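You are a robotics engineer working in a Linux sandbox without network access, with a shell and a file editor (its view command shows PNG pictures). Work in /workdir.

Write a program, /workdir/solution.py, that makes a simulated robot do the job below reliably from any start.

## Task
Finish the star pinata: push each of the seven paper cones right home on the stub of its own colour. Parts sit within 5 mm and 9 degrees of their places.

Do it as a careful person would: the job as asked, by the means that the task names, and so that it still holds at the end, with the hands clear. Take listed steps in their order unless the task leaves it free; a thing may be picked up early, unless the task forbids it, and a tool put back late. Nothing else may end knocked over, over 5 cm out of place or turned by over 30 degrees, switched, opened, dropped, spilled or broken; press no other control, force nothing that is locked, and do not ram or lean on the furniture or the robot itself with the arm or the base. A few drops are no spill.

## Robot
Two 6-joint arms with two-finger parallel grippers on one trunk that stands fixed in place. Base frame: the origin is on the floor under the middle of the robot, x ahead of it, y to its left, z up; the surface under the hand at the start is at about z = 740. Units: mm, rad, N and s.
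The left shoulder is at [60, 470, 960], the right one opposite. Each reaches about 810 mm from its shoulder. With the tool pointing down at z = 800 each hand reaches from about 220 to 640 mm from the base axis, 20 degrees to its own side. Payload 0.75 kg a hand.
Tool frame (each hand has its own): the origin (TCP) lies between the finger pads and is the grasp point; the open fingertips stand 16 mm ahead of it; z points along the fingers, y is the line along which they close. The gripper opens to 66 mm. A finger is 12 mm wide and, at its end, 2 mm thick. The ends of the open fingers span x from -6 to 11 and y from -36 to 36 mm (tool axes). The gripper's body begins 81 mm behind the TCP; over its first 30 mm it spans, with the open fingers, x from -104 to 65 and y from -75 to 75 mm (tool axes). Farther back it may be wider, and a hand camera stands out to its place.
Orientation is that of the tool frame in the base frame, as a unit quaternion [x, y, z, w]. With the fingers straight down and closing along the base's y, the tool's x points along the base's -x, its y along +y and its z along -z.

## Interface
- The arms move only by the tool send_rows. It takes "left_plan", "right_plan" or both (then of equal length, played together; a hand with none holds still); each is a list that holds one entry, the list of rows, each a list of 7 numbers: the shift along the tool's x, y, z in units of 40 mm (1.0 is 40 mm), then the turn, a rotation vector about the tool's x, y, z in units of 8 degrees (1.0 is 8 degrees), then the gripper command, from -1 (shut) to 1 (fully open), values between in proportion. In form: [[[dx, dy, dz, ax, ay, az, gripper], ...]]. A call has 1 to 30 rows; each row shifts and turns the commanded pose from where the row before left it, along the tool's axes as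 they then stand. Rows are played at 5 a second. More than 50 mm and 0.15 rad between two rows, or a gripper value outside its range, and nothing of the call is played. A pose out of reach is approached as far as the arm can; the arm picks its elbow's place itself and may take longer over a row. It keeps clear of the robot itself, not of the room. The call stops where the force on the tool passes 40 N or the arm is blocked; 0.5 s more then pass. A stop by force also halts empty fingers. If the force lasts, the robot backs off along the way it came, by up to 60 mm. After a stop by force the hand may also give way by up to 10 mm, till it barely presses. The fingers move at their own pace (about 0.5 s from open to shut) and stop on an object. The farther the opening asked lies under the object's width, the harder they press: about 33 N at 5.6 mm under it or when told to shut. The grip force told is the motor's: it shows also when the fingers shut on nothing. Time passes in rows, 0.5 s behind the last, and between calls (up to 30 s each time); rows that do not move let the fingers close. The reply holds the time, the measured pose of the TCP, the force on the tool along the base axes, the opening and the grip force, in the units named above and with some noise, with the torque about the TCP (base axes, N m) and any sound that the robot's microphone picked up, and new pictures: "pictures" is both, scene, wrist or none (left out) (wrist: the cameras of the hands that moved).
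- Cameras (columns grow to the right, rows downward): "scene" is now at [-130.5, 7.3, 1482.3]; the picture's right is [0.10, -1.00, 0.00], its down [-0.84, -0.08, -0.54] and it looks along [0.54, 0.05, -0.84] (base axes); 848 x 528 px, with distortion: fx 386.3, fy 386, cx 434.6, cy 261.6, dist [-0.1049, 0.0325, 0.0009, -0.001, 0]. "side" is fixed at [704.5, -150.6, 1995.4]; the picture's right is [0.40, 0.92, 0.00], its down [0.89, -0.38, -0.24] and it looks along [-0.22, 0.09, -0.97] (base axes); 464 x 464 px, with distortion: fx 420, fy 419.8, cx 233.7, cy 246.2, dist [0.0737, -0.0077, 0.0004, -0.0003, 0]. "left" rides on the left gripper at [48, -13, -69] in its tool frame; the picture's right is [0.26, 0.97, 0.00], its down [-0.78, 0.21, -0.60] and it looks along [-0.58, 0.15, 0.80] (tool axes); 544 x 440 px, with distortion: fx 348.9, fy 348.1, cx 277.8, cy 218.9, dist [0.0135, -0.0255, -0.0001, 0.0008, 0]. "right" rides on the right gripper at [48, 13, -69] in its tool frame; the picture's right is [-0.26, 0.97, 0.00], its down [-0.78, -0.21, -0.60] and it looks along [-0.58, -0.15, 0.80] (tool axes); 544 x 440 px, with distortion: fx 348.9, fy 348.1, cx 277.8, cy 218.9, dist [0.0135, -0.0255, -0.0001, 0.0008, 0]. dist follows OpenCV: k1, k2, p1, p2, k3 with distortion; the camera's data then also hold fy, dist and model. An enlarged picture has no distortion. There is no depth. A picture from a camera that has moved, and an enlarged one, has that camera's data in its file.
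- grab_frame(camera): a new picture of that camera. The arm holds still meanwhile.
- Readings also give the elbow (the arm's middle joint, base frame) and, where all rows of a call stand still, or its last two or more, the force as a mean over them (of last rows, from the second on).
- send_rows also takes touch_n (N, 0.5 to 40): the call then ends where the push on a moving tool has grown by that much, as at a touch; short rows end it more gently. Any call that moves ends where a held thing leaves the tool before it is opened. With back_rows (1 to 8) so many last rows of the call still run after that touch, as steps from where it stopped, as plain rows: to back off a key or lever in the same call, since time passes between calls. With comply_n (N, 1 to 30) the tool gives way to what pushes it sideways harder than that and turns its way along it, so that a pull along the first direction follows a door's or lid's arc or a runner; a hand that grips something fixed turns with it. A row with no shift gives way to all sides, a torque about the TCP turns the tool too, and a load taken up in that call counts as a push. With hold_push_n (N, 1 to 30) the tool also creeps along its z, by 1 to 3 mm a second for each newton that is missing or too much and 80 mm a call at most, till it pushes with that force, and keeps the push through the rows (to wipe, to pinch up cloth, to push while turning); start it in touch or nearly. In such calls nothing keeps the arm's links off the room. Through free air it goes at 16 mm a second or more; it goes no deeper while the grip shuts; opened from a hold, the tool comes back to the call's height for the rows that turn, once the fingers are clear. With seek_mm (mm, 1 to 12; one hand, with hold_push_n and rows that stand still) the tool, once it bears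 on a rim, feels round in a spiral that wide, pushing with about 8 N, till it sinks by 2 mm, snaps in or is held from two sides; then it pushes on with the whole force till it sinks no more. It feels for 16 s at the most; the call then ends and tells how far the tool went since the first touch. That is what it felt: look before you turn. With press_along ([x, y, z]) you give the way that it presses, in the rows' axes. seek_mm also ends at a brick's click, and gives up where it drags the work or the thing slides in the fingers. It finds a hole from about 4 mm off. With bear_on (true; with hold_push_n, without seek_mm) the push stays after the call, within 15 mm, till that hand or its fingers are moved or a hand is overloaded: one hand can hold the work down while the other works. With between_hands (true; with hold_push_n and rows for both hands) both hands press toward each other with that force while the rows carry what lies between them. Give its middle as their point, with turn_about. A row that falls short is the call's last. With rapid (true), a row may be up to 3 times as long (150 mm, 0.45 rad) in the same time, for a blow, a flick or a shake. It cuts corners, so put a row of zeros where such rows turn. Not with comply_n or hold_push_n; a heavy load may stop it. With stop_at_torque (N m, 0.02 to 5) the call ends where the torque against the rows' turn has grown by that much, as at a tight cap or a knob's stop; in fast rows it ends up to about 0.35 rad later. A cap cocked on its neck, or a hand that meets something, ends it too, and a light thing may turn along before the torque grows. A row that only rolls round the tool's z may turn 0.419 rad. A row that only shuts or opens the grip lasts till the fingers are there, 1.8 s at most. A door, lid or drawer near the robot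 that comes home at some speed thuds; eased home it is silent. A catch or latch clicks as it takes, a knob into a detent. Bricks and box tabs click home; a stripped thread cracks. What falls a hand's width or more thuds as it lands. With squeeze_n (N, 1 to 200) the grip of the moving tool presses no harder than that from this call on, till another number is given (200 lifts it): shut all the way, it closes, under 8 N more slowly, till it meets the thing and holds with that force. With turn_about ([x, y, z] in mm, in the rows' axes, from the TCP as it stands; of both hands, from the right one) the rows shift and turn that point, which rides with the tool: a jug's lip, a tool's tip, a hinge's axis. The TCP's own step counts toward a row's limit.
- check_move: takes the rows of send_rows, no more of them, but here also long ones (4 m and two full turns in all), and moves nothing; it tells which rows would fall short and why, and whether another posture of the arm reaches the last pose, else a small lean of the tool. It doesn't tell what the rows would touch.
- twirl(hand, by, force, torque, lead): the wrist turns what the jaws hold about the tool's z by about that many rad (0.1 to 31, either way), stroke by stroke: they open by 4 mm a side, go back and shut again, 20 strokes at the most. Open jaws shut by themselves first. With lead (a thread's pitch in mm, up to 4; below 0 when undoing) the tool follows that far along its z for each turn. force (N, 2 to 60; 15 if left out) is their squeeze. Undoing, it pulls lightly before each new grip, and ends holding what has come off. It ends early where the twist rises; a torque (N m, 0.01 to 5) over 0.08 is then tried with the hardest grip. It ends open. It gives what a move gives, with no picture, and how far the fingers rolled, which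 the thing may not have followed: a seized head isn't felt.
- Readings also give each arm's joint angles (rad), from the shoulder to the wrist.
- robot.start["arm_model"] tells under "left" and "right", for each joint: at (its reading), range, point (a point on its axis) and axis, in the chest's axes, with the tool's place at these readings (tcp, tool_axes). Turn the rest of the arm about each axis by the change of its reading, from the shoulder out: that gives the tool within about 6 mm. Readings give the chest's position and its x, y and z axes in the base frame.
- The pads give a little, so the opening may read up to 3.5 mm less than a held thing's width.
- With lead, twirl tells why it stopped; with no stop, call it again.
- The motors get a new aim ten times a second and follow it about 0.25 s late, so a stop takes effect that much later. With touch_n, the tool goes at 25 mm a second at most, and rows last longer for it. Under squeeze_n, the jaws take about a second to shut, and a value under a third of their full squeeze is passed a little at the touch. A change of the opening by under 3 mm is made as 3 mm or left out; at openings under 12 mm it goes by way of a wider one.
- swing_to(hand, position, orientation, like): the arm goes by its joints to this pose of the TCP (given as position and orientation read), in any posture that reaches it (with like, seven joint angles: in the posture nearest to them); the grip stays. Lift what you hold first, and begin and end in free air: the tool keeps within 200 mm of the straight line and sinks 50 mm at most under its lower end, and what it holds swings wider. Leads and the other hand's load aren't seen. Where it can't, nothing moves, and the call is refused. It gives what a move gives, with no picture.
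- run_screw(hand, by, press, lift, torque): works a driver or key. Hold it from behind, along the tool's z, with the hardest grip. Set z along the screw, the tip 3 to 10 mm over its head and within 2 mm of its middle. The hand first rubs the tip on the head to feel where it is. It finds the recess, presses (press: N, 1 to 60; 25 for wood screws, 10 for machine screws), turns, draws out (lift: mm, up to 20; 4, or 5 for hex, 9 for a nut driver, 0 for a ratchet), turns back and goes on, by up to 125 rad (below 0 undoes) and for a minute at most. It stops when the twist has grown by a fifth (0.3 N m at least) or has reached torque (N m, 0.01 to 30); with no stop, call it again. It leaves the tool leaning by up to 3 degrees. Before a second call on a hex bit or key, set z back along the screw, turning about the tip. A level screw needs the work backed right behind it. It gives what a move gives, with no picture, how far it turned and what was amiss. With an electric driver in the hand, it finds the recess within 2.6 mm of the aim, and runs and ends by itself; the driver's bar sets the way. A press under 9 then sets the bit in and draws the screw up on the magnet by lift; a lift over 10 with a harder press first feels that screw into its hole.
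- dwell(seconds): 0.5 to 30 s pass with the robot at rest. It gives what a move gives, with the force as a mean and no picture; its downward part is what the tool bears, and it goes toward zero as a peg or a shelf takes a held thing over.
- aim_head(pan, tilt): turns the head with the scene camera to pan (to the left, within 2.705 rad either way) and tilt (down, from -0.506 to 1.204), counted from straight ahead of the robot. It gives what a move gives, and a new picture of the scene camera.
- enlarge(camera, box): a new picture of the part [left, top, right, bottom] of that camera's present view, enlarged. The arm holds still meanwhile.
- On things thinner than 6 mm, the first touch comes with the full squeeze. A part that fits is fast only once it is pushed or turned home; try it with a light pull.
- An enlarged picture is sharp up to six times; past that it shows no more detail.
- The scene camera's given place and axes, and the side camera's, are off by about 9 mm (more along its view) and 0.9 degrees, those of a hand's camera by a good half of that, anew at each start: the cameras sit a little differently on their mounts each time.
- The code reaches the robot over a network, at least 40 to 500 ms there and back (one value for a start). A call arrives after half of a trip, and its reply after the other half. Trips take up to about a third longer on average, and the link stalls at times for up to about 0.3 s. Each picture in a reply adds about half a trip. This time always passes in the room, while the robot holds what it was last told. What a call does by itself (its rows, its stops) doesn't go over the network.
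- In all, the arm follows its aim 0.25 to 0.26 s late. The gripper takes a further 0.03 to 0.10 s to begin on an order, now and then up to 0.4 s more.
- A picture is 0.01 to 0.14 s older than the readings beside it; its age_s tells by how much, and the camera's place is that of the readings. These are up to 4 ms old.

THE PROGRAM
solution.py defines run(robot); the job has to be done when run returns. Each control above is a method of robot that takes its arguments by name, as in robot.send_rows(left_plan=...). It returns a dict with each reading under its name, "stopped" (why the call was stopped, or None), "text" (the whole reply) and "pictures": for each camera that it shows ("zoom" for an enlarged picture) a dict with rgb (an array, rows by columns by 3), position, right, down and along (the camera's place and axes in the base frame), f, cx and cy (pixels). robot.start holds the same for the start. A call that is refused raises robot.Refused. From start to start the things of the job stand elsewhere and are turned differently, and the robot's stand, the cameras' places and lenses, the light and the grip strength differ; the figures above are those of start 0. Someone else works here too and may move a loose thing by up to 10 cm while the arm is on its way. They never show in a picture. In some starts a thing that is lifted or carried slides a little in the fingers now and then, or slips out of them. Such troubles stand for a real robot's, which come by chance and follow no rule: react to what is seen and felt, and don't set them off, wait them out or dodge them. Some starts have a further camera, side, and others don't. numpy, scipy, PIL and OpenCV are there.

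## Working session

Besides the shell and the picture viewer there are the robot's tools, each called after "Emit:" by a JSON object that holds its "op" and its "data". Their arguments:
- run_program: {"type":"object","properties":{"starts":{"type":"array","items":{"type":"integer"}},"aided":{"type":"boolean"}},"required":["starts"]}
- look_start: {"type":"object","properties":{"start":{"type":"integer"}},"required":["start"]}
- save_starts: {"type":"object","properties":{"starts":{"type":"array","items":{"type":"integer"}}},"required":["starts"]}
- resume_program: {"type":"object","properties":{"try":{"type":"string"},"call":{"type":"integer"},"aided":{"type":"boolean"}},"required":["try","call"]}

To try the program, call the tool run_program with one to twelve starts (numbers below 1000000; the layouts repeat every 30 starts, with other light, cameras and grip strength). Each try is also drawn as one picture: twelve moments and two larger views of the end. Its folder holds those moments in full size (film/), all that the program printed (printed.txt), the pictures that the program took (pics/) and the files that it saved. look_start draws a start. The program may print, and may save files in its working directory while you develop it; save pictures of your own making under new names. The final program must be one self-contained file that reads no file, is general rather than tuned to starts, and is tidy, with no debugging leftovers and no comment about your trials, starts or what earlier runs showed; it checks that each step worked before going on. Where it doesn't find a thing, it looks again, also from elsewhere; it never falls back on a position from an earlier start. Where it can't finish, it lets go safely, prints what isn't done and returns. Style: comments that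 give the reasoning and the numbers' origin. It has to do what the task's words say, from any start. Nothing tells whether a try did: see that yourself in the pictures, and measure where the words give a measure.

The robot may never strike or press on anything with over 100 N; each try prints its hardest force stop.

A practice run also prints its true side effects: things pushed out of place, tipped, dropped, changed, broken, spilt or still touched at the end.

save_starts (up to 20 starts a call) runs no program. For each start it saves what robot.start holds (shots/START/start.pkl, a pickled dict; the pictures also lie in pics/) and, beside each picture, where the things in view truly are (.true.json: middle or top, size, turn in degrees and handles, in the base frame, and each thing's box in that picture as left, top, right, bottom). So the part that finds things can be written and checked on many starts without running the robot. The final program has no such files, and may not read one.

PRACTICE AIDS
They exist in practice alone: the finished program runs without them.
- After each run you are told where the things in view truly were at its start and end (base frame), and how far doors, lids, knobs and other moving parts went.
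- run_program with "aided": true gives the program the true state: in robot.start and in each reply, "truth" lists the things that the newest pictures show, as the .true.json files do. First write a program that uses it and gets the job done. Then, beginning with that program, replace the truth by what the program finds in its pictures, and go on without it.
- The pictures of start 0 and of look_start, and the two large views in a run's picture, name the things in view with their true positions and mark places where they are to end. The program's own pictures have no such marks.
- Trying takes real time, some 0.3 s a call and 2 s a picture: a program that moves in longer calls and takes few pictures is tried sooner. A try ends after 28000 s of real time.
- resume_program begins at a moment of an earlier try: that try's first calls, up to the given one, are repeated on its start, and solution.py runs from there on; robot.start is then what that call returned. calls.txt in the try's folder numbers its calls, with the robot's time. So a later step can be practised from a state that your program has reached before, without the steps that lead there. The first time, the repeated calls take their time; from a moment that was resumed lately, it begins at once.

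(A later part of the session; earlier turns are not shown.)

```bash
cd /workdir && cat src/p4_plan.py
```

```text
# ------------------------------------------------------------------------------------------------
# Room to move. Arms and things are strings of beads: rows of x, y, z and radius.
# ------------------------------------------------------------------------------------------------
# One finger (y counts from its pad), then the gripper's rail, its two cameras and its motor.
FINGER_BEADS = np.array([[3.5, 1, 10, 7], [3.5, 4, -5, 9], [3.5, 6, -22, 13], [-6.5, 9, -42, 12],
                         [13.5, 9, -42, 12], [-12.5, 11, -64, 13], [19.5, 11, -64, 13]])
GRIPPER_BEADS = np.array([[0, y, -100, 31] for y in (-54, -18, 18, 54)] + [
    [-79, 0, -107, 28], [-45, 0, -120, 20], [53, -10, -77, 17], [53, 10, -77, 17],
    [0, 0, -140, 35], [0, 0, -175, 34], [0, 0, -200, 36]])
CONE_BEADS = np.array([[0, 0, s, r] for s, r in
                       ((11, 24), (32, 21), (55, 16), (75, 11), (93, 8), (112, 12))])
CORE_BEAD = np.array([[0, 0, 0, 70]])
STUB_BEAD = np.array([[0, 0, 86, 19]])
FOOT_BEADS = np.array([[*about(2, k * 45 * DEG)[:2, 0] * 48, -108, 20] for k in range(8)])
BASE_BEADS = np.array([[60, y, 880, 70] for y in (-470, 470)])
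LEVERS = np.array([450, 450, 400, 150, 200, 120])       # the length that each joint swings
# The gap at a cone's mouth that the head lets pass. A side cone that is home sinks by 4 degrees
# about the lower edge of its mouth, which leaves 1.7 mm; the head's measure is good to 2 mm.
HOME = 4.2
DECK_EDGE, DECK_TOP = 178.0, 833.0      # the platform that the arms are mounted on


def held_beads(arm):
    return None if arm.held is None else placed(arm.held, CONE_BEADS)


def arm_beads(arm, joints, opening, load=None):
    """`load` are the beads of a held thing, in the tool's frame."""
    elbow, wrist, hand = arm.frames(joints)
    finger = FINGER_BEADS + [0, opening / 2, 0, 0]
    beads = [finger, finger * [1, -1, 1, 1], GRIPPER_BEADS] + ([] if load is None else [load])
    shoulder = arm.shoulder[:3, 3]
    limbs = np.stack([shoulder + (elbow - shoulder) * k for k in (0.6, 0.8)]
                     + [elbow + (wrist - elbow) * k / 6 for k in range(6)], -2)
    limbs = np.concatenate([limbs, np.full(limbs.shape[:-1] + (1,), 42.0)], -1)
    return np.concatenate([placed(hand, np.vstack(beads)), limbs], -2)


class Room:
    """What has to be kept clear of."""

    def __init__(self, beads, leaflet):
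        self.beads = np.vstack([BASE_BEADS] + beads)
        self.leaflet = leaflet

    def clearance(self, beads):
        """The least gap between each string of beads and all but the table (mm)."""
        points, radii = beads[..., :3], beads[..., 3]
        x, y, z = np.moveaxis(points, -1, 0)
        others = cdist(points.reshape(-1, 3), self.beads[:, :3]) - self.beads[:, 3]
        gaps = [others.min(1).reshape(radii.shape), np.maximum(x - DECK_EDGE, z - DECK_TOP),
                np.maximum(740 - np.abs(y), z - 1000)]      # other furniture stands at the sides
        if self.leaflet is not None:
            box, half = self.leaflet
            outside = np.maximum(np.abs((points - box[:3, 3]) @ box[:3, :3]) - half, 0)
            gaps.append(np.linalg.norm(outside, axis=-1))
        return (np.min(gaps, 0) - radii).min(-1)


def over_table(beads):
    return (beads[..., 2] - beads[..., 3]).min(-1) - TABLE


class Layout:
    """Where the things are believed to be."""

    def __init__(self, ball=None, loose=(), seated=(), leaflet=None):
        self.ball = ball
        self.loose = dict(loose)         # cones on the table
        self.seated = dict(seated)       # cones on the ball, each in its stub's frame
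        self.leaflet = leaflet

    def copy(self, ball=None):
        return Layout(self.ball if ball is None else ball, self.loose, self.seated, self.leaflet)

    def cone(self, colour):
        if colour in self.seated:
            return self.ball @ stub_frame(colour) @ self.seated[colour]
        return self.loose[colour]

    def pending(self):
        """The cones that are still to be put on or to be pushed home."""
        return [colour for colour in ORDER if colour in self.loose
                or colour in self.seated and self.seated[colour][2, 3] > SEAT + HOME]

    def star_solids(self):
        return ball_solids(self.ball) + cone_solids(*(self.cone(colour) for colour in self.seated))

    def star_beads(self, spare=None):
        """The ball with its cones, in its own frame; without the stub that a hand works at."""
        beads = [FOOT_BEADS] + ([CORE_BEAD] if spare is None else [])
        for colour in ORDER:
            if colour != spare:
                beads.append(placed(stub_frame(colour), STUB_BEAD) if colour not in self.seated else
                             placed(stub_frame(colour) @ self.seated[colour], CONE_BEADS))
        return np.vstack(beads)

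    def room(self, cone=None, stub=None, star=True, more=()):
        """All things but the loose cone or the stub that a hand works at."""
        beads = [placed(c, CONE_BEADS) for colour, c in self.loose.items() if colour != cone]
        if star and self.ball is not None:
            beads.append(placed(self.ball, self.star_beads(stub)))
        return Room(beads + list(more), self.leaflet)


def reach_left(joints):
    """How far a posture is from the joints' limits and from a straight elbow, in mm's worth."""
    # The shoulder's limit bounds the reach over the table, so it is used almost to the end.
    spare = np.minimum(joints - LOWEST, HIGHEST - joints) * [100, 160, 100, 100, 100, 100] - [5, 0, 5, 5, 5, 5]
    return np.min([spare.min(-1),
                   60 * (joints[..., 2] - CRANK - 0.25), 100 * (2.05 - np.abs(joints[..., 4]))], 0)


def rate(arm, hands, room, opening=OPEN, load=None):
    """Marks ways of moving, each a series of nearby poses, in both postures of the wrist.

    A pose's mark is its clearance or the reach left, whichever is less. Fine work is also kept
    away from a straight wrist, where small moves spin the forearm. Gives joints and marks.
    """
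    joints = arm.postures(hands)
    marks = np.minimum(reach_left(joints), 100 * (np.abs(joints[..., 4]) - 0.1))
    marks[..., 1:][np.abs(np.diff(joints, axis=-2)).max(-1) > 0.7] = -99
    worth = np.minimum.accumulate(marks, -1) > 0
    marks[worth] = np.minimum(marks[worth], room.clearance(arm_beads(arm, joints[worth], opening, load)))
    return joints, marks


def route(arm, goal, room):
    """Corners of a short and roomy way for the joints, from where they are to a goal."""
    start, dice = arm.goal, arm.dice
    best = (np.inf, None)
    for attempt in range(400):
        # Corners lie near the straight way, with the shoulder raised; later ones stray farther.
        corners = start + np.sort(dice.uniform(-0.3, 1.3, 2)).clip(0, 1)[:, None] * (goal - start)
        if attempt:
            spread = np.array([0.2, 0.1, 0.25, 0.4, 0.4, 0.4]) * min(attempt / 60, 2)
            corners += dice.normal(size=(2, 6)) * spread
            corners[:, 1] -= dice.uniform(0, 0.6)
            if reach_left(corners).min() < 0 or np.abs(corners[:, 4]).min() < 0.25:
                continue
        corners = past_straight_wrist([start, *corners, goal] if attempt else [start, goal])
        path = np.vstack([np.linspace(a, b, int(np.linalg.norm((b - a) * LEVERS) / 15) + 2)
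                          for a, b in zip(corners, corners[1:])])
        gone = np.r_[0, np.cumsum(np.linalg.norm(np.diff(path, axis=0) * LEVERS, axis=1))]
        beads = arm_beads(arm, path, arm.read("finger_gap"), held_beads(arm))
        gaps = np.minimum(room.clearance(beads), over_table(beads))
        # On its way an arm trails by up to 20 mm. Only near the ends may there be less room.
        wanted = np.minimum(np.minimum(gaps[0] + gone / 5, gaps[-1] + (gone[-1] - gone) / 5) - 3, 35)
        if not attempt and (gaps > wanted).all():
            return corners[1:]
        cost = gone[-1] + (np.maximum(40 - gaps, 0) ** 2).sum() / 2
        if (gaps > np.minimum(wanted, 15) - 3).all() and cost < best[0]:
            best = (cost, corners[1:])
        if attempt >= 50 and best[1]:
            break
    if best[1] is None:
        raise Trouble(f"there is no free way for the {arm.name} arm")
    return best[1]


# ------------------------------------------------------------------------------------------------
# Plans. A hand on a round thing is `frame @ grip`: the frame is the thing's, spun about its axis,
# and the hand leans in from the frame's -x side.
# ------------------------------------------------------------------------------------------------
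def grip_at(place, slant, depth):
    """The fingers' middle plane (x = 3.5 in the tool's frame) through a place on the axis."""
    return along(place) @ pose(about(1, np.pi - slant * DEG)) @ pose(place=[-3.5, 0, -depth])


# On a cone's collar. At 47 degrees the tassel just clears the gripper's body and the hand's camera
# the table, and that camera looks past the cone's mouth at the stub. Over a lying cone the body
# needs 10 degrees more; the other slants serve only to lay it down in a better place.
CONE_GRIP = grip_at(16, 47, 4)
FAR_GRIP = grip_at(50, 62, 4)               # reaches 30 mm farther, to fetch a cone nearer
LYING_GRIPS = [grip_at(16, slant, 4) for slant in (57, 80, 100, 120, 138)]
BALL_GRIPS = [grip_at(91, lean, 0) for lean in (10, 25, 40, 55, 70)]  # the fingertips just over the rosette
APPROACH = np.array([-55.0, 0.0, 30.0])     # from here the hand's camera sees the place of the grip
LIFT = 150.0                                # a lifted cone clears the standing ones
OVERLAP = STUB_TIP - SEAT
STAND_OFF = OVERLAP + 27                    # from the seat: the stub's tip just comes into view
SLIDE_STEPS = 12                            # a ball's path has so many for the slide, then for the turn
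GOOD, LEAST = 14.0, 3.0                     # marks that are wanted, and that will do at need

Plan = namedtuple("Plan", "mark arm frame grip joints")


def spun(frame, degrees):
    return frame @ pose(about(2, np.asarray(degrees) * DEG))


def drawn_back(frame, share):
    return frame @ pose(place=share * APPROACH)


def best_plan(arm, frames, grip, joints, marks):
    """Of ways that have room enough, the one with the least twisted wrist."""
    worst = marks.min(-1)
    liking = (np.minimum(worst, 24) + np.minimum(reach_left(joints).min(-1), 50) / 10
              - np.abs(joints[..., 0, 3]) - np.abs(joints[..., 0, 5]) / 2
              + arm.whim * arm.dice.uniform(size=worst.shape))
    wrist, way = np.unravel_index(np.argmax(np.where(worst > LEAST, liking + 99, worst)), worst.shape)
    return Plan(worst[wrist, way], arm, frames[way], grip, joints[wrist, way, 0])


def grips_for(cone):
    """The ways to hold a loose cone; with the first one it can be put on."""
    return [CONE_GRIP, FAR_GRIP] if upright(cone) else LYING_GRIPS


def plan_take(arm, layout, colour, grip):
    """How to take a cone from the table and lift it; the same way serves to put it down."""
    cone = layout.loose[colour]
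    if upright(cone):
        frames = spun(cone, np.arange(0, 360, 10))
    else:
        frames = with_y_toward(cone, np.cross(UP, cone[:3, 2]))[None]
    ways = ([drawn_back(frames, share) for share in (1, 0.5)]
            + [shifted(frames, share * LIFT * UP) for share in (0, 0.33, 0.67, 1)])
    return best_plan(arm, frames, grip, *rate(arm, np.stack(ways, 1) @ grip, layout.room(cone=colour),
                                              load=placed(inv(grip), CONE_BEADS)))


def plan_any_take(arms, layout, colour):
    return max((plan_take(arm, layout, colour, grip) for grip in grips_for(layout.loose[colour]) for arm in arms),
               key=lambda plan: min(plan.mark, GOOD))


def plan_leave(arm, layout, colour, grip, standing, spots):
    """Where to put down a held cone so that it is easy to take again, or None."""
    layout, shoulder = layout.copy(), arm.shoulder[:2, 3]
    others = [cone[:2, 3] for other, cone in layout.loose.items() if other != colour]
    # 450 mm from the shoulder is the middle of the arm's range; the star's points reach out 190 mm.
    cost = (np.abs(np.linalg.norm(spots - shoulder, axis=1) - 450) / 3
            + np.maximum(330 - np.linalg.norm(spots - layout.ball[:2, 3], axis=1), 0)
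            + np.maximum(150 - cdist(spots, np.reshape(others, (-1, 2))), 0).sum(1))
    plans = []
    for spot in spots[np.argsort(cost)[:120:3]]:
        toward = np.arctan2(*(shoulder - spot)[::-1])
        for heading in [None] if standing else toward + np.array([0, -35, 35, -70, 70]) * DEG:
            layout.loose[colour] = cone = resting_cone(spot, heading)
            if cdist((cone @ along(90))[None, :2, 3], spots).min() < 20:       # its tip, too, is over the table
                plan = plan_take(arm, layout, colour, grip)
                again = plan_take(arm, layout, colour, grips_for(cone)[0])
                plans.append(plan._replace(mark=min(plan.mark, again.mark)))
                if plans[-1].mark >= GOOD + 5:
                    return plans[-1]
    return max((plan for plan in plans if plan.mark >= LEAST), key=lambda plan: plan.mark, default=None)


def plan_shift(arms, layout, spots, shifted_before):
    """A cone that lies awkwardly or in such a one's way, how to take it, and where it may go."""
    def mark(colour, without):
        rest = {other: cone for other, cone in layout.loose.items() if other != without}
        return plan_any_take(arms, Layout(loose=rest, leaflet=layout.leaflet), colour).mark

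    awkward = [colour for colour, cone in layout.loose.items()
               if max(plan_take(arm, layout, colour, grips_for(cone)[0]).mark for arm in arms) < LEAST]
    in_the_way = [colour for colour in layout.loose if any(
        other != colour and min(mark(other, colour), GOOD) > mark(other, None) + 3 for other in awkward)]
    for colour in awkward + in_the_way:
        cone, take = layout.loose[colour], plan_any_take(arms, layout, colour)
        elsewhere = spots[np.linalg.norm(spots - cone[:2, 3], axis=1) > 70]
        if (take.mark >= LEAST and shifted_before.count(colour) < (3 if colour in awkward else 1)
                and plan_leave(take.arm, layout, colour, take.grip, upright(cone), elsewhere)):
            return colour, take, elsewhere
    return None, None, None


def plan_put(arm, layout, colour, grip=CONE_GRIP):
    """How to push a cone on its stub and leave it there. The frame is that of the seat."""
    spins = np.arange(0, 360, 10) if colour == TOP else np.arange(-70, 71, 10)
    frames = spun(layout.ball @ stub_frame(colour) @ along(SEAT), spins)
    ways = ([frames @ along(share * STAND_OFF) for share in (1, 0.5, 0)]
            + [drawn_back(frames, share) for share in (0.5, 1)])
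    return best_plan(arm, frames, grip, *rate(arm, np.stack(ways, 1) @ grip, layout.room(colour, colour)))


def plan_vantage(arm, layout, plan):
    """Where, counted from the seat, to hold a cone so that the camera sees the whole stub past it.

    The camera is mounted a little to one side, and has the wider view on the other.
    """
    room = layout.room()
    for back, aside in ((45, 60), (45, -60), (30, 40), (30, -40), (0, 40), (0, -40), (30, 0)):
        offset = np.array([-back, aside * arm.side, 50.0])
        way = plan.frame @ pose(place=np.linspace(offset, STAND_OFF * UP, 4)) @ plan.grip
        joints, marks = rate(arm, way[None], room, arm.read("finger_gap"), held_beads(arm))
        if marks[np.argmin(np.abs(joints[:, 0, -1] - plan.joints).sum(1))].min() > min(plan.mark - 2, 8):
            return offset
    return STAND_OFF * UP


def plan_cone(arms, layout, colour):
    """The best way to take a cone that also lets it be put on, or None."""
    plans = []
    for arm in arms:
        if colour in layout.seated:
            plans.append(plan_put(arm, layout, colour))
        elif distance(layout.loose[colour], arm.shoulder) < 840:
            put = plan_put(arm, layout, colour, grips_for(layout.loose[colour])[0])
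            if put.mark >= LEAST:
                take = plan_take(arm, layout, colour, put.grip)
                plans.append(take._replace(mark=min(take.mark, put.mark)))
    return max((plan for plan in plans if plan.mark >= LEAST), key=lambda plan: plan.mark, default=None)


def next_cone(arms, layout):
    """The first cone in the leaflet's order that has room enough, else the one that has most."""
    pending = layout.pending()
    best = (None, None)
    for colour in pending:
        if colour == TOP and len(pending) > 1:
            continue
        plan = plan_cone(arms, layout, colour)
        if plan and plan.mark >= GOOD:
            return colour, plan
        if plan and (best[1] is None or plan.mark > best[1].mark):
            best = (colour, plan)
    return best


def plan_look(arm, point, room, near):
    """Joints, close to the given ones, from which the hand's camera sees a point from a safe way off."""
    # The fingers hide the lower half of the picture, and a held cone all but its top quarter.
    angle, spans = (20, (240, 290, 340)) if arm.held is None else (11, (290, 340))
    sight = about(1, -angle * DEG) @ UP
    hands = np.array([
        pose(about(2, heading * DEG) @ about(1, (180 - lean) * DEG), point)
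        @ pose(place=-arm.mount[:3, 3] - span * sight)
        for heading, lean, span in product(range(0, 360, 15), (0, 15, 30, 45), spans)])
    joints, marks = rate(arm, hands[:, None], room, load=held_beads(arm))
    joints, marks = joints.reshape(-1, 6), marks.ravel()
    # In passing, a wrist that is nearly straight does no harm, so only clearance has to be ample.
    gaps = room.clearance(arm_beads(arm, joints, OPEN, held_beads(arm)))
    liking = np.minimum(gaps, 55) + np.minimum(marks, 15) - np.linalg.norm((joints - near) * LEVERS, axis=1) / 12
    liking += 3 * arm.whim * arm.dice.uniform(size=liking.shape)
    if marks.max() < LEAST:
        raise Trouble(f"the {arm.name} arm cannot look at {point.round()}")
    return joints[np.argmax(np.where(marks >= LEAST, liking, -np.inf))]


def turn_to(start, end):
    return wrap(yaw_of(end) - yaw_of(start))


def ball_there(ball, target):
    return distance(ball, target) < 12 and abs(turn_to(ball, target)) < 5 * DEG


def plan_stroke(arms, layout, spots, target):
    """A move that brings the ball nearer to a target, as a plan and the ball's poses; or None."""
    ball, stubs = layout.ball, [TOP]
    # The top stub is in reach up to 750 mm from a shoulder, a side stub 85 mm farther.
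    if min(distance(ball, arm.shoulder) for arm in arms) > 740:
        way = unit((target - ball)[:3, 3] + 1e-6)
        leads = {colour: (ball @ stub_frame(colour))[:3, 2] @ way for colour in RING if colour not in layout.seated}
        stubs += [colour for colour in sorted(leads, key=leads.get, reverse=True) if leads[colour] > 0.2]
    return next(filter(None, (stroke_by(stub, arms, layout, spots, target) for stub in stubs)), None)


def stroke_by(stub, arms, layout, spots, target):
    """The best move of the ball with a hand on this stub, or None.

    The ball is too heavy to be lifted, so it is slid and then turned. By its top stub it slides
    upright only along the line on which the fingers close; any other way it pivots between them
    and tips. By a side stub it can only be drawn the way that stub points.
    """
    ball, around, on_top = layout.ball, layout.room(star=False), stub == TOP
    frames = spun(ball @ stub_frame(stub), np.arange(0, 360, 10) if on_top else np.arange(-60, 61, 15))
    way = (target - ball)[:2, 3] * (distance(ball, target) > 12)
    headings = np.arctan2(*frames[:, 1::-1, 1 if on_top else 2].T)
    headings += np.clip(wrap(2 * (np.arctan2(*way[::-1]) - headings)) / 2, -10 * DEG, 10 * DEG)
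    lines = about(2, headings)[:, None, :2, 0]
    slid, turned = np.clip(np.linspace(0, 2, 2 * SLIDE_STEPS + 1) - [[0], [1]], 0, 1)
    places = ball[:2, 3] + lines * (lines @ way)[..., None] * slid[:, None]
    yaws = yaw_of(ball) + on_top * turned * turn_to(ball, target)
    paths = ball_pose(places[..., 0], places[..., 1], yaws)
    gaps = around.clearance(placed(paths, layout.star_beads()))
    on_table = cdist(places.reshape(-1, 2), np.vstack([spots, ball[:2, 3]])).min(1) < 25
    free = (gaps > min(GOOD, gaps[0, 0] - 1)) & on_table.reshape(gaps.shape)
    left = np.linalg.norm(places - target[:2, 3], axis=-1) + 30 * np.abs(yaws - yaws[-1])

    carried = paths @ (inv(ball) @ frames)[:, None]
    ways = np.concatenate([drawn_back(frames, 1)[:, None], drawn_back(frames, 0.5)[:, None], carried], 1)
    best = (left[0, 0] - 2, None)
    for arm, grip in product(arms, BALL_GRIPS):
        joints, marks = rate(arm, ways @ grip, around)
        # Wherever the stroke ends, the hand has to be able to draw back.
        leaving = rate(arm, drawn_back(carried, 1) @ grip, around)[1]
        marks[..., 2:] = np.minimum(marks[..., 2:], leaving) * free
        # The hand turns with the star, so it has to be clear of it only until it holds it.
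        marks[..., :3] = np.minimum(marks[..., :3], rate(arm, ways[:, :3] @ grip, layout.room(stub=stub))[1] + 5)
        marks = np.minimum.accumulate(marks, -1)[..., 2:]
        costs = np.where(marks > 8, left + np.maximum(30 - marks, 0) / 20, np.inf)
        wrist, spin, end = np.unravel_index(np.argmin(costs), costs.shape)
        if costs[wrist, spin, end] < best[0]:
            plan = Plan(marks[wrist, spin, end], arm, frames[spin], grip, joints[wrist, spin, 0])
            best = (costs[wrist, spin, end], (plan, paths[spin, :end + 1]))
    return best[1]


def arrives(arms, layout, spots, target):
    """Whether five strokes bring the ball to a target."""
    for _ in range(5):
        stroke = plan_stroke(arms, layout, spots, target)
        if stroke is None:
            break
        layout = layout.copy(stroke[1][-1])
        if ball_there(layout.ball, target):
            break
    return ball_there(layout.ball, target)


def worth(arms, layout, thorough):
    """What the cones are worth that can be put on, one after another, with the ball left as it is.

    A thorough count also gives a little for cones that can at least be taken up.
    """
    layout, total = layout.copy(), 0.0
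    while True:
        colour, plan = next_cone(arms, layout)
        if plan is None:
            break
        total += 10 + 2 * min(plan.mark, GOOD + 3) + min(plan.mark, 24) / 2
        layout.loose.pop(colour, None)
        layout.seated[colour] = along(SEAT)
    if thorough:
        marks = np.array([plan_any_take(arms, layout, colour).mark for colour in layout.loose])
        total += np.minimum(marks[marks >= LEAST], GOOD + 3).sum()
    return total


def plan_ball(arms, layout, spots, thorough):
    """A pose for the ball that is worth the move, or None.

    Cones sit loosely on their stubs, so the ball is best handled early and seldom.
    """
    here = layout.ball[:2, 3]
    feet = np.array([cone[:2, 3] for cone in layout.loose.values()]).reshape(-1, 2)
    around = layout.room(star=False)
    # Both arms reach best 370 mm ahead of the middle; the star's points reach out 190 mm.
    cost = np.linalg.norm(spots - [370, 0], axis=1) + np.maximum(190 - cdist(spots, feet), 0).sum(1)
    count, spacing = (18, 65) if thorough else (6, 45)
    places, tried = [here], [here]
    for spot in spots[np.argsort(cost)]:
        if len(places) < count and len(tried) < 3 * count and cdist([spot], tried).min() > spacing:
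            target = ball_pose(*spot, yaw_of(layout.ball))
            if around.clearance(placed(target, layout.star_beads())) > GOOD + 4:
                tried.append(spot)
                if arrives(arms, layout, spots, target):
                    places.append(spot)
    staying = worth(arms, layout, thorough)
    options = []
    for place, yaw in product(places, np.arange(0, 360, 15) * DEG):
        target = ball_pose(*place, yaw)
        effort = abs(turn_to(layout.ball, target)) + 3 * (place is not here)
        if staying and not thorough:
            effort += 5 + 2 * len(layout.seated)
        options.append((worth(arms, layout.copy(target), thorough) - effort - staying, target))
    for gain, target in sorted(options, key=lambda option: -option[0])[:20]:
        if gain > 0 and not ball_there(layout.ball, target) and arrives(arms, layout, spots, target):
            return target
    return None


def table_spots(feet):
    """A grid of places that are surely on the table: among these feet, or a little behind them."""
    borders = ConvexHull(np.vstack([feet, feet + [120, 0]])).equations
    grid = np.mgrid[290:800:20.0, -560:561:20.0].reshape(2, -1).T
    # The ball's foot is 30 mm wider all round than a cone.
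    return grid[((grid - [30, 0]) @ borders[:, :2].T + borders[:, 2]).max(1) < 0]
```

```bash
cd /workdir && sed -n 1,300p src/p5_job.py
```

```text
# ------------------------------------------------------------------------------------------------
# The job
# ------------------------------------------------------------------------------------------------
CONE_SQUEEZE = 12.0      # a cone cracks at about 20 N
BALL_SQUEEZE = 200.0     # all that the gripper has
BALL_EASE = 13.0         # aimed this much higher, the hand takes half of the ball's 13 N
STAYS_ON = 12.0          # with less of a gap than this, a cone stays on its stub by itself
STEPS = 60               # seven cones and a few moves of the ball, with ample room for mishaps


class Job:
    def __init__(self, robot):
        self.link = Link(robot)
        self.arms = [Arm(self.link, name) for name in ("left", "right")]
        self.prepared = False
        self.layout = Layout()
        self.level = pose()          # what sets the head camera's given pose right
        self.feet = []               # places where things have been seen to stand
        self.spots = None            # places known to be on the table
        self.carried = None          # the colour in a hand, whether it is held to stand, and the grip
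        self.confirmed = set()       # cones that the head doubted and a hand then found home
        self.shifted = []            # cones that have been put in another place on the table
        self.target = None           # where the ball is being brought
        self.strokes = 0             # made toward that target
        self.ball_placed = False     # the ball has been placed for the next cone
        self.tries = 0               # made to put on the carried cone
        self.searches = 0

    # -- Moving through free air ---------------------------------------------------------------

    def go(self, arm, joints):
        others = [arm_beads(other, other.joints, OPEN, held_beads(other)) for other in self.arms if other is not arm]
        arm.follow(route(arm, joints, self.layout.room(more=others)))

    def withdraw(self, arm):
        """Lets go of all but a cone that is being carried, and gets out from among the things."""
        if arm.held is None and arm.opening < OPEN:
            arm.grip(OPEN)
        if arm.way_out is not None:
            way_out, arm.way_out = arm.way_out, None
            arm.line([way_out])

    def park(self):
        """Both hands go high up at the sides, where they hide nothing from the head."""
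        for arm in self.arms:
            self.withdraw(arm)
            if np.abs(arm.goal - arm.rest).max() > 0.05:
                self.go(arm, arm.rest)
            if arm.held is not None and arm.read("finger_gap") < 8:
                print(f"The {self.carried.colour} cone has slipped out.")
                arm.held = self.carried = None
                arm.grip(OPEN)
            if not arm.aligned and arm.held is None:
                arm.align()

    # -- Looking with the head -----------------------------------------------------------------

    def zoom(self, wide, point, half):
        """An enlarged view of so many mm above and below a point."""
        half = np.minimum(half * wide.scale(point) * np.array([1.6, 1.0]), wide.size / 2 - 1)
        middle = np.clip(wide.project(point), half, wide.size - 1 - half)
        box = np.round(np.r_[middle - half, middle + half]).astype(int).tolist()
        picture = self.link.call("enlarge", camera="scene", box=box)["pictures"]["zoom"]
        return View(picture, self.level @ given_camera(picture))

    def wide_view(self):
        picture = self.link.picture("scene")
        return View(picture, self.level @ given_camera(picture))

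    def survey_ball(self, wide):
        """The ball's pose and a close view of it."""
        guess, _ = search_ball(wide)
        close = self.zoom(wide, guess[:3, 3] + 20 * UP, 165)
        first = self.layout.ball is None
        doubt = [15, 15, 9, 0.7, 0.7, 8] if first else [15, 15, 0.5, 0.2, 0.2, 8]
        ball, share, shape = guess, 0, ball_shape(self.layout.seated, False)
        for search in (14, 4):
            ball, share = fit_outline(close, shape, guess, doubt, search, start=ball)
        log("ball", share)
        if share < 0.25:
            raise Trouble("the head does not find the ball")
        if first:
            # The ball stands upright at a known height: that tells the camera's tilt and height.
            tilt = turn(np.cross(ball[:3, 2], UP))
            self.level = pose(tilt, wide.eye - tilt @ wide.eye)
            self.level[2, 3] += BALL_Z - (self.level @ ball)[2, 3]
            ball = self.level @ ball
        return ball_pose(*ball[:2, 3], yaw_of(ball)), close.within(inv(self.level)) if first else close

    def survey_cone(self, wide, colour, layout):
        """A loose cone's pose, or None."""
        solids = layout.star_solids()
        last, tried = self.layout.loose.get(colour), []
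        for _, guess in search_cone(wide, colour, wide.cover(solids, 4)):
            middle = (guess @ along(55))[:3, 3]
            if all(np.linalg.norm(wide.project(middle) - pixel) > 25 for pixel in tried):
                tried.append(wide.project(middle))
                close = self.zoom(wide, middle, 100)
                cone = find_cone(close, colour, close.cover(solids, 3), last)
                if cone is not None:
                    return cone
        # A cone that cannot be made out behind the ball is taken to be where it was last seen.
        if last is not None:
            axis = wide.project(carry(last, np.outer(np.arange(0, 100, 5), UP)))
            if wide.lookup(wide.cover(solids, 10), axis).mean() > 0.3:
                return last
        return None

    def survey(self):
        self.park()
        old, wide = self.layout, self.wide_view()
        ball, close = self.survey_ball(wide)
        wide = wide if old.ball is not None else wide.within(inv(self.level))
        new = Layout(ball, leaflet=old.leaflet or search_leaflet(wide, wide.cover(ball_solids(ball), 4)))
        colours = [colour for colour in ORDER if not self.carried or colour != self.carried.colour]
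        # Only what is on top can stand in front of a cone on the ball.
        top = cone_solids(ball @ along(SEAT)) if TOP in old.seated else [round_solid(ball, STUB_PROFILE)]
        measured = []
        for colour in colours:
            if old.ball is not None and colour not in old.loose:
                may_be, cone = find_seated(close, ball, colour, close.cover([] if colour == TOP else top))
                if cone is not None:
                    overruled = colour in self.confirmed and cone[2, 3] < SEAT + 2 * HOME
                    new.seated[colour] = along(SEAT) if overruled else cone
                    measured.append(colour)
                elif may_be and colour in old.seated:
                    new.seated[colour] = old.seated[colour]
        for colour in colours:
            cone = None if colour in measured else self.survey_cone(wide, colour, new)
            if cone is not None:
                new.loose[colour] = cone
                new.seated.pop(colour, None)
        for arm in self.arms:
            arm.review(old.ball is None or distance(old.ball, ball) + 100 * abs(turn_to(old.ball, ball)) < 7)
        self.layout = new
        self.feet += [cone[:2, 3] for cone in new.loose.values()] + [ball[:2, 3] + [-40, y] for y in (-40, 40)]
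        self.spots = table_spots(np.array(self.feet))

    # -- Looking with a hand -------------------------------------------------------------------

    @staticmethod
    def hidden_from(arm, view):
        solids = finger_solids(arm.hand, arm.read("finger_gap"))
        if arm.held is not None:
            solids += cone_solids(arm.hand @ arm.held)
        return view.cover(solids, 1)

    def see_ball(self, arm, view, guess, doubt, start=None):
        """The ball as the hand's camera shows it, or None. `doubt` is in mm."""
        ball, share = guess if start is None else start, 0
        shape, hidden = ball_shape(self.layout.seated, True), self.hidden_from(arm, view)
        for search in (1.5 * doubt, 3):
            ball, share = fit_outline(view, shape, guess, [doubt] * 3 + [0.35 * doubt] * 3, search, hidden, ball)
        log("see_ball", arm, view, guess, ball, share, hidden)
        return ball if share > 0.35 else None

    def see_cone(self, arm, view, colour, guess, doubt):
        """A loose or seated cone as the hand's camera shows it, or None."""
        screen = placed(inv(guess) @ self.layout.ball, star_screen(self.layout.seated, colour))
        cone, share = fit_outline(view, cone_shape(colour, colour in self.layout.seated, screen), guess,
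                                  [doubt] * 3 + [0.3 * doubt] * 3, 1.5 * doubt, self.hidden_from(arm, view))
        log("see_cone", arm, view, guess, cone, share, colour)
        return with_y_toward(cone, guess[:3, 1]) if share > 0.4 else None

    def see_held(self, arm, on_stub=False, must=True):
        """Measures how the cone sits in the fingers. Gives the view.

        Unless it is forced, it only slides and pivots in the plane between them. The first few looks
        tell just where that plane lies for this camera; then one clear side of a cone is enough.
        """
        view = arm.look()
        if arm.read("finger_gap") < 8:
            raise Trouble(f"the {arm.name} hand is empty")
        usual, shape = self.carried.grip is CONE_GRIP, cone_shape(self.carried.colour, on_stub)

        def fit(guess, across):
            own, doubt = view.within(arm.hand @ guess), [5, across, 5, across, 10, 1]
            cone, share = max((fit_outline(own, shape, pose(), doubt, search, sheen=True)
                               for search in (4, 8, 16)), key=lambda option: option[1])
            return with_y_toward(guess @ cone, [0, 1, 0]), share

        cone, share = None, 0
        if usual and len(arm.planes) >= 5:
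            guess = arm.held.copy()
            guess[1, 2:] = np.median(arm.planes[:9], 0)
            cone, share = fit(with_y_toward(pose(unit(guess[:3, :3].T).T, guess[:3, 3]), [0, 1, 0]), 0.2)
        if share < 0.8:
            forced = fit(arm.held, 1.5)
            cone, share = forced if forced[1] > share + 0.15 else (cone, share)
        log("see_held", arm, view, arm.held if cone is None else cone, share, self.carried.colour)
        if share >= 0.3:
            arm.held = cone
        elif must:
            self.carried = self.carried._replace(grip=None)
            raise Trouble("the cone cannot be made out in the fingers")
        if usual and share > 0.85 and not on_stub:
            arm.planes.append(arm.held[1, 2:])
        return view

    def look_ahead(self, arm, colour, known, near):
        """Looks at a cone, or at the ball, from a safe way off: is it still there?

        Gives the thing's pose as the arm sees it.
        """
        point = (known @ along(30))[:3, 3]
        self.go(arm, plan_look(arm, point, self.layout.room(), near))
        view = arm.look() if arm.held is None else self.see_held(arm)
        seen = self.see_cone(arm, view, colour, known, 9) if colour else self.see_ball(arm, view, known, 9)
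        if seen is None:
            raise Trouble(f"the {f'{colour} cone' if colour else 'ball'} is not where it was")
        if not colour:
            seen = arm.learn(seen, known)
        if distance(seen, known) > 25:
            raise Trouble(f"the {f'{colour} cone' if colour else 'ball'} has moved")
        return seen

    def calibrate(self, arm):
        """Three views of the ball, with the wrist turned differently, tell an arm's errors."""
        ball = self.layout.ball
        for roll, pitch in ((0, 1.0), (0.9, 0.7), (-0.9, 0.7)):
            near = np.r_[np.arctan2(*(ball[:2, 3] - arm.shoulder[:2, 3])[::-1]), 0, 1.5, roll, pitch, -roll / 2]
            self.go(arm, plan_look(arm, ball[:3, 3], self.layout.room(), near))
            view = arm.look()
            seen = self.see_ball(arm, view, ball, 20, None if arm.sightings else search_ball(view)[0])
            if seen is not None:
                arm.learn(seen, ball)
        if len(arm.sightings) < 2:
            raise Trouble(f"the {arm.name} hand does not find the ball")

    def search(self, missing):
        """The hands look over the table for cones, from place to place. Tells whether one was found."""
        if not missing or self.searches >= 4:
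            return False
        self.searches += 1
        ball = self.layout.ball[:3, 3]
        points = [ball + [120, 0, -100], ball + [0, 100, -100], ball + [0, -100, -100]]
        for point in points + [np.array([x, y, TABLE]) for y in (200, 450, -450, -200) for x in (300, 550)]:
            arm = self.arms[int(point[1] < 0)]
            for other in self.arms:
                if other is not arm:
                    self.go(other, other.rest)
            near = np.r_[np.arctan2(*(point[:2] - arm.shoulder[:2, 3])[::-1]), 0, 1.5, 0, 1.2, 0]
            self.go(arm, plan_look(arm, point, self.layout.room(), near))
            view = arm.look()
            hidden = self.hidden_from(arm, view) | view.cover(self.layout.star_solids(), 4)
            for colour in missing:
                cone = find_cone(view, colour, hidden)
                if cone is not None:
                    self.layout.loose[colour] = cone
                    return True
        return False

    # -- Handling ------------------------------------------------------------------------------

    def reach(self, plan, colour):
        """Brings the open fingers round a cone or, with no colour, a stub.

        Gives the plan's frame as the hand has seen it.
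        """
        arm = plan.arm
        known = plan.frame if colour else self.layout.ball
        spin = pose() if colour else inv(known) @ plan.frame
        if colour in self.layout.seated:
            ball = self.look_ahead(arm, None, self.layout.ball, plan.joints)
            seen = with_y_toward(self.layout.copy(ball).cone(colour), plan.frame[:3, 1])
        else:
            seen = self.look_ahead(arm, colour, known, plan.joints)
        self.go(arm, nearest(arm.postures(drawn_back(seen @ spin, 1) @ plan.grip), plan.joints))
        for share, doubt in ((1, 7), (0.45, 3)):
            arm.settle(drawn_back(seen @ spin, share) @ plan.grip, 3)
            view = arm.look()
            closer = self.see_cone(arm, view, colour, seen, doubt) if colour else self.see_ball(arm, view, seen, doubt)
            if closer is None or distance(closer, seen) > 2 * doubt + 4:
                raise Trouble(f"the {f'{colour} cone' if colour else 'ball'} is no longer before the hand")
            seen = closer
            arm.way_out = drawn_back(seen @ spin, 1) @ plan.grip
        arm.settle(seen @ spin @ plan.grip, 1.6, 6)
        if distance(arm.hand, seen @ spin @ plan.grip) > 5:
            raise Trouble(f"the {arm.name} arm falls short")
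        return seen @ spin

    def grasp(self, plan, colour):
        arm, standing = plan.arm, colour in self.layout.seated or upright(self.layout.loose[colour])
        frame = self.reach(plan, colour)
        gap = arm.grip(0, squeeze_n=CONE_SQUEEZE)
        if not 18 < gap < 50:
            raise Trouble(f"the fingers have closed to {gap} mm, not on the {colour} cone")
        arm.held = inv(plan.grip)
        self.carried, self.tries = Carried(colour, standing, plan.grip), 0
        self.layout.loose.pop(colour, None)
        self.layout.seated.pop(colour, None)
        return frame

    def take(self, plan, colour):
        arm = plan.arm
        arm.way_out = shifted(self.grasp(plan, colour), LIFT * UP) @ plan.grip
        self.withdraw(arm)
        self.see_held(arm)

    def put_down(self, arm, spots):
```

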